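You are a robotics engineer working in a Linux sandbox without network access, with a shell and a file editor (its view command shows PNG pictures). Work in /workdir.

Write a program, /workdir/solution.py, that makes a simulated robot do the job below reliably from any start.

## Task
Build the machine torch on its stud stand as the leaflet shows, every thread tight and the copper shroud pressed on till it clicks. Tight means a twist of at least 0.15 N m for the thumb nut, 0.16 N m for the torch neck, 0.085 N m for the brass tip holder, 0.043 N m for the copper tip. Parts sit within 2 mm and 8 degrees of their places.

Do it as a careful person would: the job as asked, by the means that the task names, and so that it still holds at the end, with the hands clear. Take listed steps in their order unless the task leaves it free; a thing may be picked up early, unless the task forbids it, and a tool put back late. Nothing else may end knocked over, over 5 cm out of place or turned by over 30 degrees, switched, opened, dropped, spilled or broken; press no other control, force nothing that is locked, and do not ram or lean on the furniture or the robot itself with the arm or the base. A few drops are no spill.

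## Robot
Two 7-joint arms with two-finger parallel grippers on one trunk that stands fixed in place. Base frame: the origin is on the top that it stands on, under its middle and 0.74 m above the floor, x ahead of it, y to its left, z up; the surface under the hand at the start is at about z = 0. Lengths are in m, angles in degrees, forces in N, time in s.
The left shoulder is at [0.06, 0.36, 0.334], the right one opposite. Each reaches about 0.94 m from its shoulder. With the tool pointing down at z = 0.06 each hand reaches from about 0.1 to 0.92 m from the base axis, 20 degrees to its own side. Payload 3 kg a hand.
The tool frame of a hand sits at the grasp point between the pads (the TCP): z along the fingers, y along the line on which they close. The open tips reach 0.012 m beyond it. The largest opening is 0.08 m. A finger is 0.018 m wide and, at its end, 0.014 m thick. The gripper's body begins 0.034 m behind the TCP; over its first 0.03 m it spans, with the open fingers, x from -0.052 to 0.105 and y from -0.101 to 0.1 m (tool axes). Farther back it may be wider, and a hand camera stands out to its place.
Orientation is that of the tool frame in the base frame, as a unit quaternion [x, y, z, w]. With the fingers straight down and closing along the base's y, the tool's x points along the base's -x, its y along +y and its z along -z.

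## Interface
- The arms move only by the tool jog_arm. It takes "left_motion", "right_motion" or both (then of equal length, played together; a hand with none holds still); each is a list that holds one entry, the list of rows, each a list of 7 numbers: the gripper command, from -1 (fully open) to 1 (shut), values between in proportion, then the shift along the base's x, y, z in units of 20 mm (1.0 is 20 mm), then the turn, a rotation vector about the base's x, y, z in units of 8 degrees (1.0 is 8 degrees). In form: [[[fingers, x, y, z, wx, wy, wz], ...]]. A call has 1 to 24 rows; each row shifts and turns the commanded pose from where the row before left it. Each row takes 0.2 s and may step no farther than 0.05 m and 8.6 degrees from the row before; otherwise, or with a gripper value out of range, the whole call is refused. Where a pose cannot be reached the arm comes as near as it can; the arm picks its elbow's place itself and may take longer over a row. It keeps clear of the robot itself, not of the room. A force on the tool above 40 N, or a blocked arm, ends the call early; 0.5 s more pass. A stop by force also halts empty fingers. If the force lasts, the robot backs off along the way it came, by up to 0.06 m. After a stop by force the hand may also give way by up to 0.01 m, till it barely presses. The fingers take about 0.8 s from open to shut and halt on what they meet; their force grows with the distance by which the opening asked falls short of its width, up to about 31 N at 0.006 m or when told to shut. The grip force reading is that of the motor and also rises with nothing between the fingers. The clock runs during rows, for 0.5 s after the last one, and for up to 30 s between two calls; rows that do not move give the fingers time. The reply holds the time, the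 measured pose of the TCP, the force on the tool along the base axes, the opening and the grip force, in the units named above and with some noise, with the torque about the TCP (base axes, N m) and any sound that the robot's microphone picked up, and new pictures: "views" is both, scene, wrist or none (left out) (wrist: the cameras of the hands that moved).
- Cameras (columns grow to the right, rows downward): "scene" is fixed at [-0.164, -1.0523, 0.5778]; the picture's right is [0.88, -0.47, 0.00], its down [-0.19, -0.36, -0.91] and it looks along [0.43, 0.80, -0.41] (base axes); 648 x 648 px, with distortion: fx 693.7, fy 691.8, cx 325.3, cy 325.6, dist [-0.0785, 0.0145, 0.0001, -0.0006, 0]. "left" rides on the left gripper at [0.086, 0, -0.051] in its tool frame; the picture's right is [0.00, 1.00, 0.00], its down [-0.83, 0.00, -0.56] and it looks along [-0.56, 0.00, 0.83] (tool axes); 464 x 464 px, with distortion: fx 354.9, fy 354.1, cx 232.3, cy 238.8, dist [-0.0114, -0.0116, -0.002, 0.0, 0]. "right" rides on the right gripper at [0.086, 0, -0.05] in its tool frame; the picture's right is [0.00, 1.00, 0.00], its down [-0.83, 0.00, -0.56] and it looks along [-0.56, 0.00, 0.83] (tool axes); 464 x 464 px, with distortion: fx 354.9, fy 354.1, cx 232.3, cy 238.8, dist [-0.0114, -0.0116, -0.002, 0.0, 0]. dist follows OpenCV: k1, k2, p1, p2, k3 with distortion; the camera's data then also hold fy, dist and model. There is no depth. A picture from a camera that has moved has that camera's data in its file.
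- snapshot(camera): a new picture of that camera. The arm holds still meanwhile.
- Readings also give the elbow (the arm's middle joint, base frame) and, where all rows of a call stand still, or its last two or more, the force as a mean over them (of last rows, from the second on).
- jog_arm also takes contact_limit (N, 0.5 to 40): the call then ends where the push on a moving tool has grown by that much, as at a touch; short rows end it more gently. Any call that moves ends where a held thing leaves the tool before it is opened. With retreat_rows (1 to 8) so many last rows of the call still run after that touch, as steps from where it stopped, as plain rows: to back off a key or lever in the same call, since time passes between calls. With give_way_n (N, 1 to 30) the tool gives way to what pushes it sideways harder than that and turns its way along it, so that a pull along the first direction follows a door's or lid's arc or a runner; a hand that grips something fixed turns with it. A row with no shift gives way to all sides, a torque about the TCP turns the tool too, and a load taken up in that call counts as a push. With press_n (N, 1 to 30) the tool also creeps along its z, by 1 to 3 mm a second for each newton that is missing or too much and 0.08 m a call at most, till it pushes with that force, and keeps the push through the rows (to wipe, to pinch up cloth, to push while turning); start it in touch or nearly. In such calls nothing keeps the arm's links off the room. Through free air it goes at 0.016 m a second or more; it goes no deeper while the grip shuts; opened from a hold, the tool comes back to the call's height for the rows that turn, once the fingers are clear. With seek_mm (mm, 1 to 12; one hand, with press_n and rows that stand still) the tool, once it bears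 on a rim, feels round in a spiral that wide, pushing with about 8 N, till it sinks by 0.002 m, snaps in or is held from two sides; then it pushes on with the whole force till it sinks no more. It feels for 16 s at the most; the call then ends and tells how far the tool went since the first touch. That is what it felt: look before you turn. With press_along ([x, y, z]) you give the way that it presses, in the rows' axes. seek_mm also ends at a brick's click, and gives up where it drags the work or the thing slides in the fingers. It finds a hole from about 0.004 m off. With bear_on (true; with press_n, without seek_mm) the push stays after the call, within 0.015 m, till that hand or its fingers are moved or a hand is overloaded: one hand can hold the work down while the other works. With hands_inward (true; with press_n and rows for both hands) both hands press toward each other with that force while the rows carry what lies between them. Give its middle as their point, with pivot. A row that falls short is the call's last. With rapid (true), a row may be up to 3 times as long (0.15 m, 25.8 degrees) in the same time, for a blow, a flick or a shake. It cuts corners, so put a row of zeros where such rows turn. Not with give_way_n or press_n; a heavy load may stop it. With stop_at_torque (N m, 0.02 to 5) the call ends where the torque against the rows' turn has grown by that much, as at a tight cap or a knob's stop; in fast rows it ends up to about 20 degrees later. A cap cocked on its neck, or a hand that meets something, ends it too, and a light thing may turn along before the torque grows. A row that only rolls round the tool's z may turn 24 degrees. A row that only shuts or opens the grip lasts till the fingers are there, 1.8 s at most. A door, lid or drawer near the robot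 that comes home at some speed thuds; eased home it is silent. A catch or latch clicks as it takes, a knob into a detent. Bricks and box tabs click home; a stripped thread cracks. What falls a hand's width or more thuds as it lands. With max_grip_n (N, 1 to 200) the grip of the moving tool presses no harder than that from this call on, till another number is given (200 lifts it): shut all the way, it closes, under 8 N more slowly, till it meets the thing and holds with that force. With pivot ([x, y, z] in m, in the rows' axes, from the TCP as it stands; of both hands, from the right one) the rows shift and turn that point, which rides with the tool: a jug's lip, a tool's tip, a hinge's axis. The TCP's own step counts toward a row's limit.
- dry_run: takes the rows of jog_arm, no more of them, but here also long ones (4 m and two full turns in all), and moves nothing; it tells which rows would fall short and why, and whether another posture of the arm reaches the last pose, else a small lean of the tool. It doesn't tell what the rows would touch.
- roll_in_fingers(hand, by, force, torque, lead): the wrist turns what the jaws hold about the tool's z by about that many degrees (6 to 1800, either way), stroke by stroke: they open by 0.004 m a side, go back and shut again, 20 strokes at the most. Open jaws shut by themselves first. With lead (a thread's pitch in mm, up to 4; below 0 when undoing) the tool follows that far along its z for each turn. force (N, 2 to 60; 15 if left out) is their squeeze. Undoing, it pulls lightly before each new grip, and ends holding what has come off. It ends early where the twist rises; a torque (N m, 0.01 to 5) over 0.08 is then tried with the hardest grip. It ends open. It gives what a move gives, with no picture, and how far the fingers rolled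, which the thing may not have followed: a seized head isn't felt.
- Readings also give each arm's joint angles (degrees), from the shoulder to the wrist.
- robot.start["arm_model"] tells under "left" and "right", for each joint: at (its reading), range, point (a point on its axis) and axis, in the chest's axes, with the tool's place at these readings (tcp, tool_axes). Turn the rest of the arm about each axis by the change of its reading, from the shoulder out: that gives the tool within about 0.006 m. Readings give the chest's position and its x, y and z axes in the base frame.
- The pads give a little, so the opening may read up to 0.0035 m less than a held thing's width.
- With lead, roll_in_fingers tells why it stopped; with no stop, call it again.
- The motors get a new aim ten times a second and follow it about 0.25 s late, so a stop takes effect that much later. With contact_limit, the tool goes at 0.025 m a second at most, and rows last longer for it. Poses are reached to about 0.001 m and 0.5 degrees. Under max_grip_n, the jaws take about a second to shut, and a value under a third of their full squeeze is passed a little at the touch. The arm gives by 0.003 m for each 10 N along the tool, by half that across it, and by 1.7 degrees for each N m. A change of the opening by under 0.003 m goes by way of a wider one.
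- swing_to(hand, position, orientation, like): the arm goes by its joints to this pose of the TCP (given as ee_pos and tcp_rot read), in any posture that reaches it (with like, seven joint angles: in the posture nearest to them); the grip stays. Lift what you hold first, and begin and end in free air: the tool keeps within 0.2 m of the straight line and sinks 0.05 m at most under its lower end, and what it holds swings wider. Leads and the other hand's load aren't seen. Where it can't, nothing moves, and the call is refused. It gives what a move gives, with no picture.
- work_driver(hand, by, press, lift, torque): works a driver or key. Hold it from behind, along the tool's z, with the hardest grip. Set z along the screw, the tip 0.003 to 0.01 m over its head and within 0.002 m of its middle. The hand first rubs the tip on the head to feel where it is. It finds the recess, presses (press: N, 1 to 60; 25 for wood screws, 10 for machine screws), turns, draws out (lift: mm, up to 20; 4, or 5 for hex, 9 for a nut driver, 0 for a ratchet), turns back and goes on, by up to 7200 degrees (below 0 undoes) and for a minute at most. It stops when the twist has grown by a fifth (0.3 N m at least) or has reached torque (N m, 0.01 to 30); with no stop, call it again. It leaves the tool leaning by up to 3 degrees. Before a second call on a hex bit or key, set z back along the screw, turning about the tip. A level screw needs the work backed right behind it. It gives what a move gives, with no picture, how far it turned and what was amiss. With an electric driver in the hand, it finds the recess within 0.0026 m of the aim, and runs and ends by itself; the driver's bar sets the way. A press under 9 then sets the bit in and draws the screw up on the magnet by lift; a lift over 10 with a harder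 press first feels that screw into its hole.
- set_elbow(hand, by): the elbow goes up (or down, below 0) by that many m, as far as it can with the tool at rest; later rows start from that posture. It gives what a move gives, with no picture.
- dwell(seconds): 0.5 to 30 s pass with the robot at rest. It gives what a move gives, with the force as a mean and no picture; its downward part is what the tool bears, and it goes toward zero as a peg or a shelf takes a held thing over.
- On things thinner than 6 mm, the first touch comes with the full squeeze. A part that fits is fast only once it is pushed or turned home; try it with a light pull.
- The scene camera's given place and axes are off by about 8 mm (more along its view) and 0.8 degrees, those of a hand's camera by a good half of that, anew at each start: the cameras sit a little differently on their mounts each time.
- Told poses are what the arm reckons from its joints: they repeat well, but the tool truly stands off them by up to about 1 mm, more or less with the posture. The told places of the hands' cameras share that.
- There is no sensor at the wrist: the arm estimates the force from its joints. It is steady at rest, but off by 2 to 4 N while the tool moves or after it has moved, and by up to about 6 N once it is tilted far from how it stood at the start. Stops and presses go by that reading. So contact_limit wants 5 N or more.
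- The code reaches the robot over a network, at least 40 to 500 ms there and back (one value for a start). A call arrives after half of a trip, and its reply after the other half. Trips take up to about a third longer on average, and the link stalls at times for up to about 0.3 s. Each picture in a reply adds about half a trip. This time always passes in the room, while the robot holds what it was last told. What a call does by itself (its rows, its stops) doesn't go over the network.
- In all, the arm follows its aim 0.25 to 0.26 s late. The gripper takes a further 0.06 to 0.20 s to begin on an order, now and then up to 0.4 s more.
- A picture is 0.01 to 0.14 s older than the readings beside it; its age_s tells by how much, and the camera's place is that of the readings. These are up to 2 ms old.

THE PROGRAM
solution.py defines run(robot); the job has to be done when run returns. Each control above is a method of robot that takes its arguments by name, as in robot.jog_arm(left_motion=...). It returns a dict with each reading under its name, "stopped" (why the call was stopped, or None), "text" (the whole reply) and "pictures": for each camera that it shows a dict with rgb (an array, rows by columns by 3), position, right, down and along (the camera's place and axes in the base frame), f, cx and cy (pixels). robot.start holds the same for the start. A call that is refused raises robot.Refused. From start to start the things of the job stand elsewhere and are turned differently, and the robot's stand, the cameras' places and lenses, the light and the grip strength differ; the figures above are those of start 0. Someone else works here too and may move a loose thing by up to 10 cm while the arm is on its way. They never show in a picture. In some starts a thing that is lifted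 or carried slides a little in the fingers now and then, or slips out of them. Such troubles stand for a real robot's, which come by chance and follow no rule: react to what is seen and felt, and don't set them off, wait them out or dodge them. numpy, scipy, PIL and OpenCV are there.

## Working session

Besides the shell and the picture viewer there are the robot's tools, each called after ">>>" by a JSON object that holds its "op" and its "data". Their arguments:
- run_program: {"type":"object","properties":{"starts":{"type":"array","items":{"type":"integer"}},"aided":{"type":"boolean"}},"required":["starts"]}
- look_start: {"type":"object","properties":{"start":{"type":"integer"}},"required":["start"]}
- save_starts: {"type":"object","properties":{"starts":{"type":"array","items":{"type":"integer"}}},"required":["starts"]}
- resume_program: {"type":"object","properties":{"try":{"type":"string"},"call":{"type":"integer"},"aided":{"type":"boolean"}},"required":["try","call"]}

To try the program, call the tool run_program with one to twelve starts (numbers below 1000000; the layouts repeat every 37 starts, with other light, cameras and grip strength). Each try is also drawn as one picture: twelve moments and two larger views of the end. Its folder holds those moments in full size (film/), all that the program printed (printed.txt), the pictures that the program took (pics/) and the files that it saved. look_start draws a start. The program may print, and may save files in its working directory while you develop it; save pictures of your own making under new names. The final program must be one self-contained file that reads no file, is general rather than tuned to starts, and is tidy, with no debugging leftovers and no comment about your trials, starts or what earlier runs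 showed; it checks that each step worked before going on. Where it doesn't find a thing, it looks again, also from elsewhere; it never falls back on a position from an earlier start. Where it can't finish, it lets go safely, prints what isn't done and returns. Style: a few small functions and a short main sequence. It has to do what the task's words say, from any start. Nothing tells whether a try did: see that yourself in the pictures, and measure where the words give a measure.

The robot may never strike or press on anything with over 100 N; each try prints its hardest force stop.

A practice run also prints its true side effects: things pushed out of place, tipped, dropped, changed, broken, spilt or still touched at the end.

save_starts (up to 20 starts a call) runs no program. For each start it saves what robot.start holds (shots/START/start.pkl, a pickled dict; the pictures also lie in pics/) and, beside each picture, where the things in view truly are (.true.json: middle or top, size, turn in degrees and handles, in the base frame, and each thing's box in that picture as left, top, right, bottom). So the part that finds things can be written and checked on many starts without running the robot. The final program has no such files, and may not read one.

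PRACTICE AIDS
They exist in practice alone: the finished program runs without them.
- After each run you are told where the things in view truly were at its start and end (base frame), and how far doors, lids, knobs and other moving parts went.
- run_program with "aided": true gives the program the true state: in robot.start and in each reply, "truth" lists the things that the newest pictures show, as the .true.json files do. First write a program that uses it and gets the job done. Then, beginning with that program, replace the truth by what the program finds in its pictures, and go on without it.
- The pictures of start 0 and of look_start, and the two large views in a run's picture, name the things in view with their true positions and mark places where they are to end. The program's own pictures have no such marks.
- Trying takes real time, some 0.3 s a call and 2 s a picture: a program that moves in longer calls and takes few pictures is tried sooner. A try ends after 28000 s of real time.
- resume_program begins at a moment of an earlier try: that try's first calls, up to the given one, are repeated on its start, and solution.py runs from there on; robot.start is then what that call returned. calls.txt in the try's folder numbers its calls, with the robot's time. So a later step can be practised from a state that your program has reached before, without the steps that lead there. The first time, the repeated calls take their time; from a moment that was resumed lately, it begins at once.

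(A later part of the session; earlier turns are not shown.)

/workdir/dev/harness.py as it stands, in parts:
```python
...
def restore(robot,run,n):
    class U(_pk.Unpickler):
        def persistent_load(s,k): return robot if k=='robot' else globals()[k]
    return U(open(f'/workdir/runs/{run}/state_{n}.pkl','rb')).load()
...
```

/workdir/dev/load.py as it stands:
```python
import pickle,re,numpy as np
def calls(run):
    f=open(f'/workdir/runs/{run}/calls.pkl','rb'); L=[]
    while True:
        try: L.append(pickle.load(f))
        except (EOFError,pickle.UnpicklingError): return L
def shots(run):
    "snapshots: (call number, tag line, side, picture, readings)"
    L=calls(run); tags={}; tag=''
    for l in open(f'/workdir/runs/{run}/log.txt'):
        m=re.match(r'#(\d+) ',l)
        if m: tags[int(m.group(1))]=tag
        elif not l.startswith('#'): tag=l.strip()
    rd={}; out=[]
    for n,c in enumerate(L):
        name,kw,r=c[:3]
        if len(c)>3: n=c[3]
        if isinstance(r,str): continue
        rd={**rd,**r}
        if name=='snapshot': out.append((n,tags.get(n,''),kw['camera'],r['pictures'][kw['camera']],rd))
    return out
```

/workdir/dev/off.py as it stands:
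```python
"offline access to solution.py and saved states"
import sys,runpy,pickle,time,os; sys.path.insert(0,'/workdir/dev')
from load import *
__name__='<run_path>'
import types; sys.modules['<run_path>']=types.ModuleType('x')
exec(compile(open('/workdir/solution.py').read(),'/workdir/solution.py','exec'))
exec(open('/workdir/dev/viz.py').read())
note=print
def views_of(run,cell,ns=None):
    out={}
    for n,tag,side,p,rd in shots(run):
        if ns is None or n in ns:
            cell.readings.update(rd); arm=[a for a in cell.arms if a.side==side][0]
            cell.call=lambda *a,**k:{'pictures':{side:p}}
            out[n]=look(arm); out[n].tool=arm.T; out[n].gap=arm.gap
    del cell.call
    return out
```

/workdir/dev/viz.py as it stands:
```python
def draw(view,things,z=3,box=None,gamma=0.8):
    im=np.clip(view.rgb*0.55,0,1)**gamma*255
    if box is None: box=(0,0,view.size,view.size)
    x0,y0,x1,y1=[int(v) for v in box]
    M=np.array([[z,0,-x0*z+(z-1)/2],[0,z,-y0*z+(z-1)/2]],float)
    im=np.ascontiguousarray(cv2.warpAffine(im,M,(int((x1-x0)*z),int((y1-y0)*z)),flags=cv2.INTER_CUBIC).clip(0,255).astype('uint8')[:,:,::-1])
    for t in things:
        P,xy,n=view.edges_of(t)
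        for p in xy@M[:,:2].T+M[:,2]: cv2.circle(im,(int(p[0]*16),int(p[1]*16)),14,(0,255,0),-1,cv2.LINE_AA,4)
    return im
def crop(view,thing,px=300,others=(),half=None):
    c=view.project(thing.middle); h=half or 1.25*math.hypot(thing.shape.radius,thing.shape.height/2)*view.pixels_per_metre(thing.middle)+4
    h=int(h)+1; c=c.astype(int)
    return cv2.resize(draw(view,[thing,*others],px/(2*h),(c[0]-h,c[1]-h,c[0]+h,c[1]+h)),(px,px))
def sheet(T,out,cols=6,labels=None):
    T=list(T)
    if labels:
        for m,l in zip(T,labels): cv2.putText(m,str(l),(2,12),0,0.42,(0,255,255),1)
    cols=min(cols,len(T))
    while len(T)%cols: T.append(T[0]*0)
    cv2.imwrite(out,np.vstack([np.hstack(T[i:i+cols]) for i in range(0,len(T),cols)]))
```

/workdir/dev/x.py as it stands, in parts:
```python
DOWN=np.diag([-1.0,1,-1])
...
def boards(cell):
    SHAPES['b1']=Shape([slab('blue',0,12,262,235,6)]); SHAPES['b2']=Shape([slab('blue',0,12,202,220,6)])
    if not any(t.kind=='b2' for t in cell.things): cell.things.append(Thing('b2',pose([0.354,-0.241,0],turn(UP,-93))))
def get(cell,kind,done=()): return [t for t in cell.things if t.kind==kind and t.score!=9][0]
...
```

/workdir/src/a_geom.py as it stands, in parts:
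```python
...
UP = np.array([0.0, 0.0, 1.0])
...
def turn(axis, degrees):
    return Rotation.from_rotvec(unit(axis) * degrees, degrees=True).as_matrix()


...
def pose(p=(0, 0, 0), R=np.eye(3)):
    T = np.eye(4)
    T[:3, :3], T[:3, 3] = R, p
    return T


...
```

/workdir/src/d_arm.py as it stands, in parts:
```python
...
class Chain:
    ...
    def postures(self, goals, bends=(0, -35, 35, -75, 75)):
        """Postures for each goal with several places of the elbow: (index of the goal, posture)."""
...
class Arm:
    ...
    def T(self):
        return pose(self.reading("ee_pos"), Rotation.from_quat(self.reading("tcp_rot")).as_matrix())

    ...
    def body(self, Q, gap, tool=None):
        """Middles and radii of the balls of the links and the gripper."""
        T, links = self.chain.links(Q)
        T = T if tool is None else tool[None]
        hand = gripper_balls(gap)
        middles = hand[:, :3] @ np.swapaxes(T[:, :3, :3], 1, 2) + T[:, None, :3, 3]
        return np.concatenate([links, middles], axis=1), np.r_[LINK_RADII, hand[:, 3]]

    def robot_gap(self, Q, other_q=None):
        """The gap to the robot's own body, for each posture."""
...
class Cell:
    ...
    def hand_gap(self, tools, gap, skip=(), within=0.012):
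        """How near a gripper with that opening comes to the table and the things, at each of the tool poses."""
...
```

View /tmp/a.png

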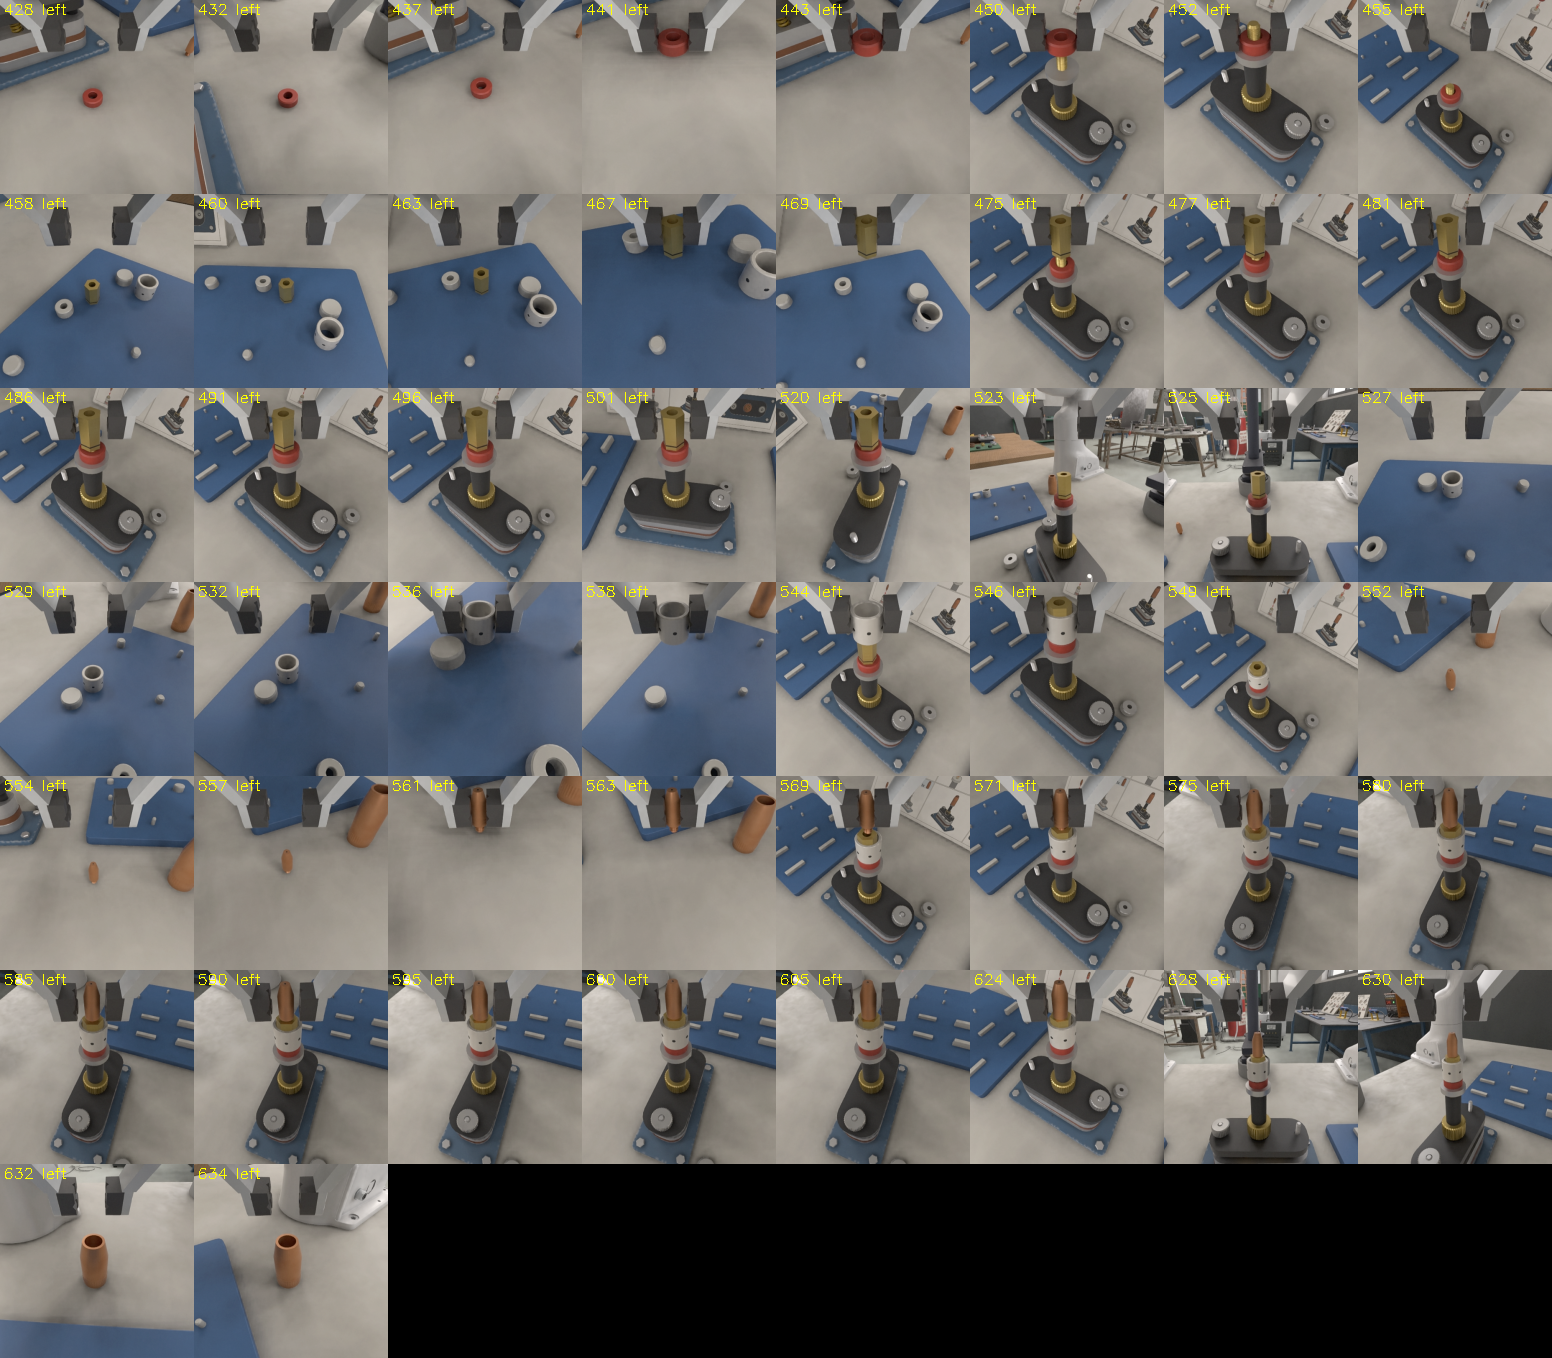

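```bash
cd /workdir && cat > /tmp/t.py <<'E'
exec(open('/workdir/dev/off.py').read())
cell,_=restore(None,'016_start24',625); L,R=cell.arms; boards(cell)
t=get(cell,'copper shroud')
G=np.array([pose(R=turn(UP,y))@pose([0,0,0.03],DOWN) for y in range(0,360,30)]); tools=t.T@G
print(cell.hand_gap(tools,0.04,[t]))
arm=L
i,Q=arm.chain.postures(tools,(0,)); print(i,arm.robot_gap(Q))
for q1 in (-160,-120,-75,-40,0): 
    print(q1,arm.robot_gap(Q,np.array([q1,-35,0,130,0,80,-45.])).round(3))
P,r=arm.body(Q,0.04); P2,r2=R.body(R.q,0.04)
for k in range(len(Q)):
    d=np.linalg.norm(P[k][:,None]-P2[0][None],axis=2)-r[:,None]-r2; a,b=np.unravel_index(d.argmin(),d.shape); print(k,a,b,d.min().round(3),P[k][a],P2[0][b],r[a],r2[b])
E
python3 /tmp/t.py
```

```text
[0.012 0.012 0.012 0.012 0.012 0.012 0.012 0.012 0.012 0.012 0.012 0.012]
[ 0  1  2  3  5  6  7  8  9 10 11] [-0.0001  0.0018  0.0249 -0.0079  0.0249 -0.0001  0.0018  0.0249  0.0249  0.0249  0.0249]
-160 [-0.     0.002  0.025 -0.008  0.025 -0.     0.002  0.025  0.025  0.025  0.025]
-120 [-0.     0.002  0.025 -0.008  0.025 -0.     0.002  0.025  0.025  0.025  0.025]
-75 [-0.     0.002  0.025 -0.008  0.025 -0.     0.002  0.025  0.025  0.025  0.025]
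-40 [-0.     0.002  0.016 -0.008  0.016 -0.     0.002  0.016  0.016  0.016  0.016]
0 [-0.     0.002  0.025 -0.008  0.025 -0.     0.002  0.025  0.025  0.025  0.025]
0 72 0 -0.0 [ 0.1173 -0.2918  0.076 ] [ 0.0599 -0.3601  0.05  ] 0.013000000000000001 0.08
1 84 0 0.002 [ 0.1372 -0.3117  0.076 ] [ 0.0599 -0.3601  0.05  ] 0.013000000000000001 0.08
2 120 0 0.027 [ 0.097 -0.24   0.086] [ 0.0599 -0.3601  0.05  ] 0.024 0.08
3 120 0 -0.008 [ 0.1093 -0.286   0.086 ] [ 0.0599 -0.3601  0.05  ] 0.024 0.08
4 125 6 0.027 [ 0.189 -0.24   0.27 ] [ 0.1278 -0.3432  0.3339] 0.047 0.062
5 95 0 -0.0 [ 0.1173 -0.2918  0.076 ] [ 0.0599 -0.3601  0.05  ] 0.013000000000000001 0.08
6 83 0 0.002 [ 0.1372 -0.3117  0.076 ] [ 0.0599 -0.3601  0.05  ] 0.013000000000000001 0.08
7 125 6 0.027 [ 0.189 -0.24   0.27 ] [ 0.1278 -0.3432  0.3339] 0.047 0.062
8 125 6 0.027 [ 0.189 -0.24   0.27 ] [ 0.1278 -0.3432  0.3339] 0.047 0.062
9 125 6 0.027 [ 0.189 -0.24   0.27 ] [ 0.1278 -0.3432  0.3339] 0.047 0.062
10 125 6 0.027 [ 0.189 -0.24   0.27 ] [ 0.1278 -0.3432  0.3339] 0.047 0.062
```

```bash
cd /workdir; ls; ls src dev runs; wc -l src/*.py dev/*.py; cat mk.sh
```

```text
dev
mk.sh
pics
runs
shots
solution.py
src
start0
dev:
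dims.py
dims2.py
e1.py
e2.py
e3.py
e4.py
e5.py
harness.py
lg.sh
lib0.py
load.py
mont.py
off.py
sh.py
truth.py
viz.py
x.py

runs:
004_start1
005_start1
006_start3
006_start33
007_start24
008_start24
009_start24
010_start24
011_start24
012_start24
013_start24
014_start24
015_start24
016_start24

src:
a_geom.py
b_shapes.py
c_vision.py
d_arm.py
e_eyes.py
   81 src/a_geom.py
  190 src/b_shapes.py
   99 src/c_vision.py
  333 src/d_arm.py
  103 src/e_eyes.py
   56 dev/dims.py
   51 dev/dims2.py
   16 dev/e1.py
   24 dev/e2.py
   51 dev/e3.py
   95 dev/e4.py
   18 dev/e5.py
   45 dev/harness.py
   71 dev/lib0.py
   21 dev/load.py
   10 dev/mont.py
   17 dev/off.py
   14 dev/sh.py
    9 dev/truth.py
   21 dev/viz.py
  124 dev/x.py
 1449 total
#!/bin/bash
cd /workdir; cat src/*.py dev/harness.py "$@" > solution.py; python3 -m py_compile solution.py && rm -rf __pycache__
```

```bash
cd /workdir; cat src/a_geom.py src/b_shapes.py
```

```text
"""Builds the machine torch on its stud stand, by the leaflet's twelve steps."""
import math
from dataclasses import dataclass, field, replace

import cv2
import numpy as np
from scipy.optimize import least_squares
from scipy.spatial.transform import Rotation

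UP = np.array([0.0, 0.0, 1.0])
MM = 0.001


class Failed(Exception):
    """A step could not be carried out."""


# ------------------------------------------------------------------ geometry

def unit(v):
    v = np.asarray(v, float)
    return v / np.maximum(np.linalg.norm(v, axis=-1, keepdims=True), 1e-12)


def turn(axis, degrees):
    return Rotation.from_rotvec(unit(axis) * degrees, degrees=True).as_matrix()


def turn_of(R):
    """The rotation vector of R, in degrees."""
    return Rotation.from_matrix(R).as_rotvec(degrees=True)


def angle(a, b):
    return math.degrees(math.acos(np.clip(unit(a) @ unit(b), -1, 1)))


def shortest_turn(a, b):
    axis = np.cross(a, b)
    if np.linalg.norm(axis) < 1e-9:
        axis = np.cross(a, [0.3, 0.5, 0.8])
    return turn(axis, angle(a, b))


def heading(degrees):
    return np.array([math.cos(math.radians(degrees)), math.sin(math.radians(degrees)), 0.0])


def pose(p=(0, 0, 0), R=np.eye(3)):
    T = np.eye(4)
    T[:3, :3], T[:3, 3] = R, p
    return T


def frame(p, z, x):
    """The pose at p with the given z axis and its x axis as near to x as can be."""
    z = unit(z)
    y = unit(np.cross(z, x))
    return pose(p, np.column_stack([np.cross(y, z), y, z]))


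def inv(T):
    return np.linalg.inv(T)


def apply(T, points):
    return np.asarray(points) @ T[:3, :3].T + T[:3, 3]


def shifted(T, by):
    return pose(T[:3, 3] + by, T[:3, :3])


def nudged(T, step):
    """T shifted by step[:3] and turned about its own origin by step[3:] (radians)."""
    return pose(T[:3, 3] + step[:3], cv2.Rodrigues(np.asarray(step[3:], float))[0] @ T[:3, :3])


def apart(A, B):
    """Distance and angle between two poses."""
    return np.linalg.norm(A[:3, 3] - B[:3, 3]), np.linalg.norm(turn_of(A[:3, :3] @ B[:3, :3].T))

# ------------------------------------------------------------------ shapes

@dataclass(frozen=True)
class Solid:
    """A prism or cone along z. Its outline is a rounded rectangle (a circle where a = b = 0) or a hexagon."""
    colour: str
    z0: float
    z1: float
    r0: float
    r1: float
    a: float = 0.0
    b: float = 0.0
    x: float = 0.0
    y: float = 0.0
    hexagon: bool = False

    def distance(self, P):
        u, v = np.abs(P[..., 0] - self.x), np.abs(P[..., 1] - self.y)
        if self.hexagon:
            across = np.maximum(u, 0.5 * u + 0.866 * v)
        else:
            across = np.hypot(np.maximum(u - self.a, 0), np.maximum(v - self.b, 0))
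        t = np.clip((P[..., 2] - self.z0) / (self.z1 - self.z0), 0, 1)
        side = across - self.r0 - t * (self.r1 - self.r0)
        end = np.maximum(self.z0 - P[..., 2], P[..., 2] - self.z1)
        return np.hypot(np.maximum(side, 0), np.maximum(end, 0)) + np.minimum(np.maximum(side, end), 0)

    def outermost(self, normals, z):
        """The points of the side, at heights z, that lie farthest along the level normals."""
        r = self.r0 + (z - self.z0) / (self.z1 - self.z0) * (self.r1 - self.r0)
        if self.hexagon:
            corner = (np.floor(np.arctan2(normals[:, 1], normals[:, 0]) / (np.pi / 3)) + 0.5) * np.pi / 3
            normals = np.column_stack([np.cos(corner), np.sin(corner)]) / 0.866
        xy = normals * np.reshape(r, (-1, 1)) + np.sign(normals) * [self.a, self.b] + [self.x, self.y]
        return np.column_stack([xy, np.broadcast_to(z, len(xy))])

    def outline(self, z, step):
        """Evenly spaced points round the side at height z, and the tangents there."""
        turns = (np.arange(181) + 0.5) * np.pi / 90
        corners = self.outermost(np.column_stack([np.cos(turns), np.sin(turns)]), z)
        along = np.r_[0, np.cumsum(np.linalg.norm(np.diff(corners, axis=0), axis=1) + 1e-12)]
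        count = max(10, round(along[-1] / step))
        s = (np.arange(count) + 0.5) / count * along[-1]
        here, ahead = (np.column_stack([np.interp(s + d, along, c) for c in corners.T]) for d in (0, 1e-5))
        return here, unit(ahead - here)

    def flanks(self, eye, step):
        """Points and tangents of the two lines along which the side turns away from the eye."""
        z = self.z0 + (self.z1 - self.z0) * np.linspace(0, 1, 2 * max(1, round((self.z1 - self.z0) / step)) + 1)[1::2]
        turns = (np.arange(180) + 0.5) * np.pi / 90
        normals = np.column_stack([np.cos(turns), np.sin(turns)])
        slope = (self.r0 - self.r1) / (self.z1 - self.z0)
        to_eye = eye - self.outermost(normals, self.z0)
        facing = (to_eye[:, :2] * normals).sum(1) + slope * to_eye[:, 2] > 0
        rims = normals[facing != np.roll(facing, 1)]
        ends = [self.outermost(rims, height) for height in (self.z0, self.z1)]
        return self.outermost(np.repeat(rims, len(z), 0), np.tile(z, len(rims))), np.repeat(unit(ends[1] - ends[0]), len(z), 0)


def rod(colour, z0, z1, d0, d1=None, x=0, y=0, hexagon=False):
    return Solid(colour, *(v * MM for v in (z0, z1, d0 / 2, (d1 or d0) / 2, 0, 0, x, y)), hexagon)


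def slab(colour, z0, z1, length, width, r, x=0, y=0):
    return Solid(colour, *(v * MM for v in (z0, z1, r, r, length / 2 - r, width / 2 - r, x, y)))


def hole(z, d, x=0, y=0):
    """The mouth of a hole in a level face."""
    return rod("", z, z + 1, d, x=x, y=y)


class Shape:
    """Solids and hole mouths, with sample points on their edges and faces."""

    def __init__(self, solids, holes=()):
        self.solids, self.holes = solids, holes
        self.height = max(s.z1 for s in solids)
        self.radius = max(math.hypot(abs(s.x) + s.a, abs(s.y) + s.b) + max(s.r0, s.r1) for s in solids)
        self.step = max(2 * MM, self.radius / 20, self.height / 28)
        levels = [(s, z, r) for s in solids for z, r in ((s.z0, s.r0), (s.z1, s.r1))]
        keys = [(s.x, s.y, s.a, s.colour, z, r) for s, z, r in levels]
        lines = [s.outline(z, self.step) for (s, z, _), key in zip(levels, keys) if keys.count(key) == 1]
        lines += [h.outline(h.z0, min(self.step, 1.6 * MM)) for h in holes]
        self.edges, self.tangents = (np.vstack(part) for part in zip(*lines))
        faces = [(self.face_points(s), s.colour) for s in solids]
        self.skin = np.vstack([points for points, _ in faces])
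        self.colours = np.array([colour for points, colour in faces for _ in points])

    def face_points(self, s):
        step = 1.6 * self.step
        heights = np.linspace(s.z0, s.z1, 2 * max(1, round((s.z1 - s.z0) / step)) + 1)[1::2]
        points = [s.outline(z, step)[0] for z in heights]
        for z, r in ((s.z0, s.r0), (s.z1, s.r1)):
            for inset in np.arange(1.3 * MM, min(r + s.b, r + s.a), step):
                inner = max(r - inset, 0.5 * MM)
                less = inset - (r - inner)
                points.append(replace(s, r0=inner, r1=inner, a=max(s.a - less, 0), b=max(s.b - less, 0)).outline(z, step)[0])
        points = np.vstack(points)
        covers = [other for other in self.solids if other is not s] + [replace(h, z0=h.z0 - MM) for h in self.holes]
        return points[np.all([c.distance(points) > 0.5 * MM for c in covers] + [np.ones(len(points))], axis=0)]

    def distance(self, P):
        return np.min([s.distance(P) for s in self.solids], axis=0)

    def hides(self, points, eye):
        """Which of its own points the shape hides from the eye."""
        depths = np.array([0.8, 2, 4, 6.5, 10, 14, 19, 25, 32, 40, 52])[:, None, None] * MM
        return (self.distance(points + depths * unit(eye - points)) < -0.12 * MM).any(0)

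    def seen_from(self, eye):
        """The edge points with their tangents, and the face points with their colours, that the eye sees."""
        lines = [(self.edges, self.tangents)] + [s.flanks(eye, self.step) for s in self.solids]
        edges, tangents = (np.vstack(part) for part in zip(*lines))
        shown = ~self.hides(np.vstack([edges, self.skin]), eye)
        a, b = shown[:len(edges)], shown[len(edges):]
        return edges[a], tangents[a], self.skin[b], self.colours[b]


@dataclass(eq=False)
class Thing:
    kind: str
    T: np.ndarray
    score: float = 0.0

    @property
    def shape(self):
        return SHAPES[self.kind]

    @property
    def axis(self):
        return self.T[:3, 2]

    @property
    def middle(self):
        return self.at(self.shape.height / 2)

    def at(self, z, x=0.0, y=0.0):
        return apply(self.T, [x, y, z])

    def distance(self, P, within=0.05):
        """How far the points are from it, up to the given bound."""
        result = np.full(P.shape[:-1], within)
        local = apply(inv(self.T), P)
        near = ((np.abs(local[..., :2]).max(-1) < self.shape.radius + within)
                & (local[..., 2] < self.shape.height + within))
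        if near.any():
            result[near] = np.minimum(within, self.shape.distance(local[near]))
        return result



STUDS = (-48.15, 48.15)
POCKETS = [(x, y) for x in (-19, 19) for y in (-11.55, 11.55)]


def plate(colour, z0, z1):
    return slab(colour, z0, z1, 122.3, 50.2, 20.4)


def stud_holes(z):
    return [hole(z, 6.4, x) for x in STUDS]


def tube(colour, height, outside, bore):
    return Shape([rod(colour, 0, height, outside)], [hole(0, bore), hole(height, bore)])


SHAPES = {
    "stand": Shape([slab("blue", 0, 8, 169.2, 79.2, 9), plate("steel", 8, 21.7)]
                   + [rod("steel", 21.7, 84.7, 5.9, x=x) for x in STUDS]
                   + [rod("steel", 8, 11, 11, x=x, y=y) for x in (-74.3, 74.3) for y in (-29.2, 29.2)]),
    "insulating plate": Shape([plate("brown", 0, 7.8)], stud_holes(7.8)),
    "spring housing": Shape([plate("steel", 0, 16)], stud_holes(16) + [hole(16, 12.6, x, y) for x, y in POCKETS]),
    "die spring": tube("yellow", 23, 11.4, 7.5),
    "neck plate": Shape([plate("black", 12, 21.6), rod("black", 21.6, 24, 25), rod("brass", 24, 37, 11.6)]
                        + [rod("black", 0, 12, 14, x=x) for x in STUDS], stud_holes(21.6)),
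    "thumb nut": Shape([rod("steel", 0, 4.8, 13.7), rod("steel", 4.8, 14.1, 21.9)], [hole(0, 6.3), hole(14.1, 6.3)]),
    "torch neck": Shape([rod("brass", 0, 16.5, 28.6), rod("black", 16.5, 61.4, 17.4), rod("steel", 61.4, 67.6, 27.1),
                         rod("brass", 67.6, 83.9, 7.7)], [hole(0, 12.5)]),
    "insulator ring": tube("red", 8.1, 19.7, 8.4),
    "brass tip holder": Shape([rod("brass", 0, 24, 12.9, hexagon=True)], [hole(0, 8.2), hole(24, 6)]),
    "gas diffuser": tube("white", 19.5, 20.7, 15.2),
    "copper tip": Shape([rod("copper", 0, 6.7, 5.6), rod("copper", 6.7, 22.1, 9.9), rod("copper", 22.1, 28.9, 9.9, 5.6)]),
    "copper shroud": Shape([rod("copper", 0, 37.9, 27.1), rod("copper", 37.9, 58.1, 27.1, 19.7)],
                           [hole(0, 23), hole(58.1, 14.9)]),
    "leaflet": Shape([slab("white", 0, 150, 300, 450, 2)]),
    "room over the table": Shape([slab("", 0, 110, 700, 1600, 2), slab("", 110, 290, 300, 1200, 2, x=270)]),
}
```

```bash
cd /workdir; cat src/c_vision.py src/e_eyes.py
```

```text
# ------------------------------------------------------------------ pictures

def sample(image, xy):
    """The image's values at the points (any leading shape), interpolated."""
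    flat = np.asarray(xy, np.float32).reshape(-1, 2)
    grid = np.resize(flat, (math.ceil(max(len(flat), 1) / 1000), 1000, 2))
    values = cv2.remap(image, grid, None, cv2.INTER_LINEAR, borderMode=cv2.BORDER_REPLICATE)
    return values.reshape(-1, *image.shape[2:])[:len(flat)].reshape(*xy.shape[:-1], *image.shape[2:])


class View:
    """A picture of a hand's camera, with the camera's corrected pose."""

    def __init__(self, picture, mount, white):
        self.told = frame(picture["position"], picture["along"], picture["right"])
        self.T = self.told @ mount
        self.focal, self.centre = np.array([picture["f"], picture["fy"]]), np.array([picture["cx"], picture["cy"]])
        self.dist = np.array(picture["dist"], float)
        self.rgb = cv2.GaussianBlur(picture["rgb"].astype(np.float32) / np.float32(white), (0, 0), 0.7)
        self.size = self.rgb.shape[0]
        r, g, b = cv2.split(np.sqrt(self.rgb + np.float32(0.05)))
        self.tones = cv2.merge([(r + g + b) / 3, 1.2 * (r - g), 1.2 * ((r + g) / 2 - b)])
        self.free = np.ones(self.rgb.shape[:2], np.float32)   # 0 where the robot is in the way

    @property
    def eye(self):
        return self.T[:3, 3]

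    def project(self, P):
        local = (P - self.eye) @ self.T[:3, :3]
        xy = np.clip(local[..., :2] / np.maximum(local[..., 2:], 1e-3), -1.3, 1.3)
        k1, k2, p1, p2, _ = self.dist
        rr = (xy * xy).sum(-1, keepdims=True)
        bent = xy * (1 + rr * (k1 + rr * k2) + 2 * (xy @ [p2, p1])[..., None]) + rr * [p2, p1]
        return bent * self.focal + self.centre

    def rays(self, xy):
        K = np.array([[self.focal[0], 0, self.centre[0]], [0, self.focal[1], self.centre[1]], [0, 0, 1]])
        flat = cv2.undistortPoints(np.asarray(xy, float).reshape(-1, 1, 2), K, self.dist)[:, 0]
        return np.column_stack([flat, np.ones(len(flat))]) @ self.T[:3, :3].T

    def at_height(self, xy, z):
        rays = self.rays(xy)
        return self.eye + rays * (z - self.eye[2]) / np.minimum(rays[:, 2:], -1e-3)

    def shows(self, xy, border=3):
        return (xy.min(-1) > border) & (xy.max(-1) < self.size - 1 - border) & (sample(self.free, xy) > 0.99)

    def pixels_per_metre(self, point):
        return self.focal[0] / max((point - self.eye) @ self.T[:3, 2], 0.01)

    def edges_of(self, thing):
        """The thing's edge points in sight: in the room, in the picture, and their normals there."""
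        edges, tangents, _, _ = thing.shape.seen_from(apply(inv(thing.T), self.eye))
        P = apply(thing.T, edges)
        xy = self.project(P)
        along = unit(self.project(P + 1e-4 * tangents @ thing.T[:3, :3].T) - xy)
        keep = self.shows(xy)
        return P[keep], xy[keep], along[keep] @ [[0, 1], [-1, 0]]

    def find_edges(self, xy, normals, width):
        """For each point, the offset along its normal to the likeliest edge, and how clear that edge is (0 to 1)."""
        offsets = np.arange(-width - 1, width + 1.01, 0.5)
        line = xy[:, None] + offsets[:, None] * normals[:, None]
        aside = (normals @ [[0, 1], [-1, 0]])[:, None]
        profile = sum(sample(self.tones, line + k * aside) for k in (-1, 0, 1)) / 3
        slope = np.linalg.norm(profile[:, 2:] - profile[:, :-2], axis=2)
        left, middle, right = slope[:, :-2], slope[:, 1:-1], slope[:, 2:]
        offsets = offsets[2:-2]
        merit = np.sqrt(middle) * (middle >= left) * (middle >= right) * np.exp(-0.7 * (offsets / width) ** 2)
        best = np.arange(len(xy)), merit.argmax(1)
        l, m, r = left[best], middle[best], right[best]
        between = np.clip(0.25 * (l - r) / np.minimum(l - 2 * m + r, -1e-9), -0.3, 0.3)
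        return offsets[best[1]] + between, (merit[best] > 0) * m * m / (m * m + EDGE * EDGE)


EDGE = 0.018   # the change of tone over a pixel that counts as half an edge


def fit(thing, views, widths=(5, 3, 3, 2, 2, 1.5), spread=(0.02, 20)):
    """The thing moved so that its edges lie on those in the views. spread: how far it may be off (m, degrees)."""
    prior = np.repeat([spread[0], math.radians(spread[1])], 3) ** -2.0 if len(spread) == 2 else np.asarray(spread) ** -2.0
    centre = pose([0, 0, thing.shape.height / 2])
    start = T = thing.T @ centre
    for width in widths:
        H = np.diag(prior)
        g = prior * np.r_[start[:3, 3] - T[:3, 3], np.radians(turn_of(start[:3, :3] @ T[:3, :3].T))]
        for view in views:
            P, xy, normals = view.edges_of(Thing(thing.kind, T @ inv(centre)))
            if len(P) < 5:
                continue
            offsets, clear = view.find_edges(xy, normals, width)
            push = np.column_stack([((view.project(P + 1e-4 * e) - xy) * normals).sum(1) * 1e4 for e in np.eye(3)])
            J = np.hstack([push, np.cross(P - T[:3, 3], push)])
            weights = clear / (1 + (offsets / (0.35 * width)) ** 2)
            H, g = H + J.T @ (weights[:, None] * J), g + J.T @ (weights * offsets)
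        T = nudged(T, np.linalg.solve(H, g))
    return Thing(thing.kind, T @ inv(centre))

# ------------------------------------------------------------------ looking

CAMERA = frame([0.0861, 0, -0.0501], [-0.5626, 0, 0.8267], [0, 1, 0])   # in the tool frame


def sight(bearing, dip):
    return heading(bearing) * math.cos(math.radians(dip)) - UP * math.sin(math.radians(dip))


def viewpoint(target, bearing, dip, distance, roll=0):
    """The tool pose whose camera looks at the target along that bearing and dip."""
    along = sight(bearing, dip)
    return frame(target - distance * along, along, turn(along, roll) @ heading(bearing + 90)) @ inv(CAMERA)


def look(arm):
    """A picture of the arm's camera, with the robot's own parts masked."""
    view = View(arm.cell.call("snapshot", camera=arm.side)["pictures"][arm.side], arm.mount, arm.white)
    for each in arm.cell.arms:
        P, r = each.body(each.q, each.gap, each.T)
        local = apply(inv(view.T), P[0])
        for point, radius, (x, y, depth) in zip(P[0], r, local):
            if depth > 1.3 * radius and max(abs(x), abs(y)) < 0.7 * depth + radius:
                centre = view.project(point).round().astype(int).tolist()
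                cv2.circle(view.free, centre, round((radius + MM) * view.focal[0] / depth), 0, -1)
    view.arm = arm
    return view


def marks(view):
    """Rays (camera frame) and descriptors of the marks of print in the view."""
    grey = np.clip(view.rgb[..., 1] * 150 / np.percentile(view.rgb[..., 1], 90), 0, 255).astype(np.uint8)
    points, descriptors = cv2.SIFT_create(contrastThreshold=0.02, enable_precise_upscale=True).detectAndCompute(
        grey, (view.free > 0).astype(np.uint8))
    if len(points) < 2:
        return np.zeros((0, 3)), np.zeros((0, 128), np.float32)
    return view.rays([p.pt for p in points]) @ view.T[:3, :3], descriptors


def shared_marks(a, b):
    """Rays of the marks on one plane that both views show."""
    pairs = [(m[0].queryIdx, m[0].trainIdx) for m in cv2.BFMatcher().knnMatch(a[1], b[1], k=2)
             if len(m) == 2 and m[0].distance < 0.75 * m[1].distance]
    if len(pairs) < 20:
        return np.zeros((2, 0, 3))
    rays = np.array([a[0][[i for i, _ in pairs]], b[0][[j for _, j in pairs]]])
    good = cv2.findHomography(rays[0, :, :2].copy(), rays[1, :, :2].copy(), cv2.RANSAC, 1 / 355)[1][:, 0] > 0
    return rays[:, good & (good.sum() >= 18)]


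def solve_print(views, matches, arms):
    """Corrects the cameras' mounts so that the print lies on one plane in all views. Gives its points and normal."""
    def on_plane(x):
        mounts = {arm: nudged(np.eye(4), x[6 * k:6 * k + 6]) for k, arm in enumerate(arms)}
        cameras = [view.told @ mounts[view.arm] for view in views]
        points, errors = [], [x[:12] / np.tile(np.repeat([0.01, 0.02], 3), 2)]
        for i, j, (a, b) in matches:
            rays, eye = a @ cameras[i][:3, :3].T, cameras[i][:3, 3]
            points.append(eye + rays * ((1 - eye @ x[12:]) / (rays @ x[12:]))[:, None])
            seen = apply(inv(cameras[j]), points[-1])
            errors.append(355 * (seen[:, :2] / seen[:, 2:] - b[:, :2]).ravel() * min(1, 6 / math.sqrt(len(a))))
        return np.concatenate(errors), np.vstack(points), mounts

    x = least_squares(lambda x: on_plane(x)[0], np.r_[np.zeros(12), 1.9, 0, -1], loss="soft_l1", x_scale="jac").x
    _, points, mounts = on_plane(x)
    for arm in arms:
        arm.mount = mounts[arm]
    for view in views:
        view.T = view.told @ view.arm.mount
    return points, unit(x[12:])


def read_leaflet(cell):
    """Both cameras look at the leaflet from all round: that tells how they sit on the hands, and where it stands."""
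    views, found, matches = [], [], []
    target = np.array([0.58, 0.0, 0.12])
    for arm in cell.arms:
        outward = np.sign(arm.foot[1])
        for bearing, dip, distance, roll, aside in ((0, 40, 0.42, 0, 0), (-25, 40, 0.40, 70, 0), (10, 45, 0.27, 0, 0.08),
                                                    (-35, 45, 0.30, -70, -0.08), (0, 50, 0.26, 90, -0.08),
                                                    (20, 40, 0.38, -90, 0.05), (-10, 62, 0.3, 180, 0)):
            goals = [viewpoint(target + [0, aside * outward, 0], bearing * outward, dip + more, distance + back, roll * outward)
                     for more in (0, 10, 20) for back in (0, 0.05, 0.1)]
            if arm.go_to_any(goals, np.arange(9) / 2) is None:
                continue
            views.append(look(arm))
            found.append(marks(views[-1]))
            matches += [(len(found) - 1, j, shared_marks(found[-1], found[j])) for j in range(len(found) - 1)]
            matches = [match for match in matches if match[2].size]
            if len(views) <= 3 and matches:
                rays = matches[-1][2][0] @ views[matches[-1][0]].T[:3, :3].T
                eye = views[matches[-1][0]].eye
                target[1] = np.median(eye[1] + rays[:, 1] * (target[0] - eye[0]) / rays[:, 0])
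        arm.park()
    if any(sum(views[i].arm is arm for i, _, _ in matches) < 4 for arm in cell.arms):
        raise Failed("the leaflet is not in sight")
    points, normal = solve_print(views, matches, cell.arms)
    across = unit(np.cross(UP, normal))
    middle = np.median(points, axis=0)
    middle += across * (np.percentile(points @ across, [0.5, 99.5]).mean() - middle @ across)
    slope = np.cross(normal, across)
    return Thing("leaflet", frame(middle + slope * (0.13 - middle[2]) / slope[2], normal, slope)), views
```

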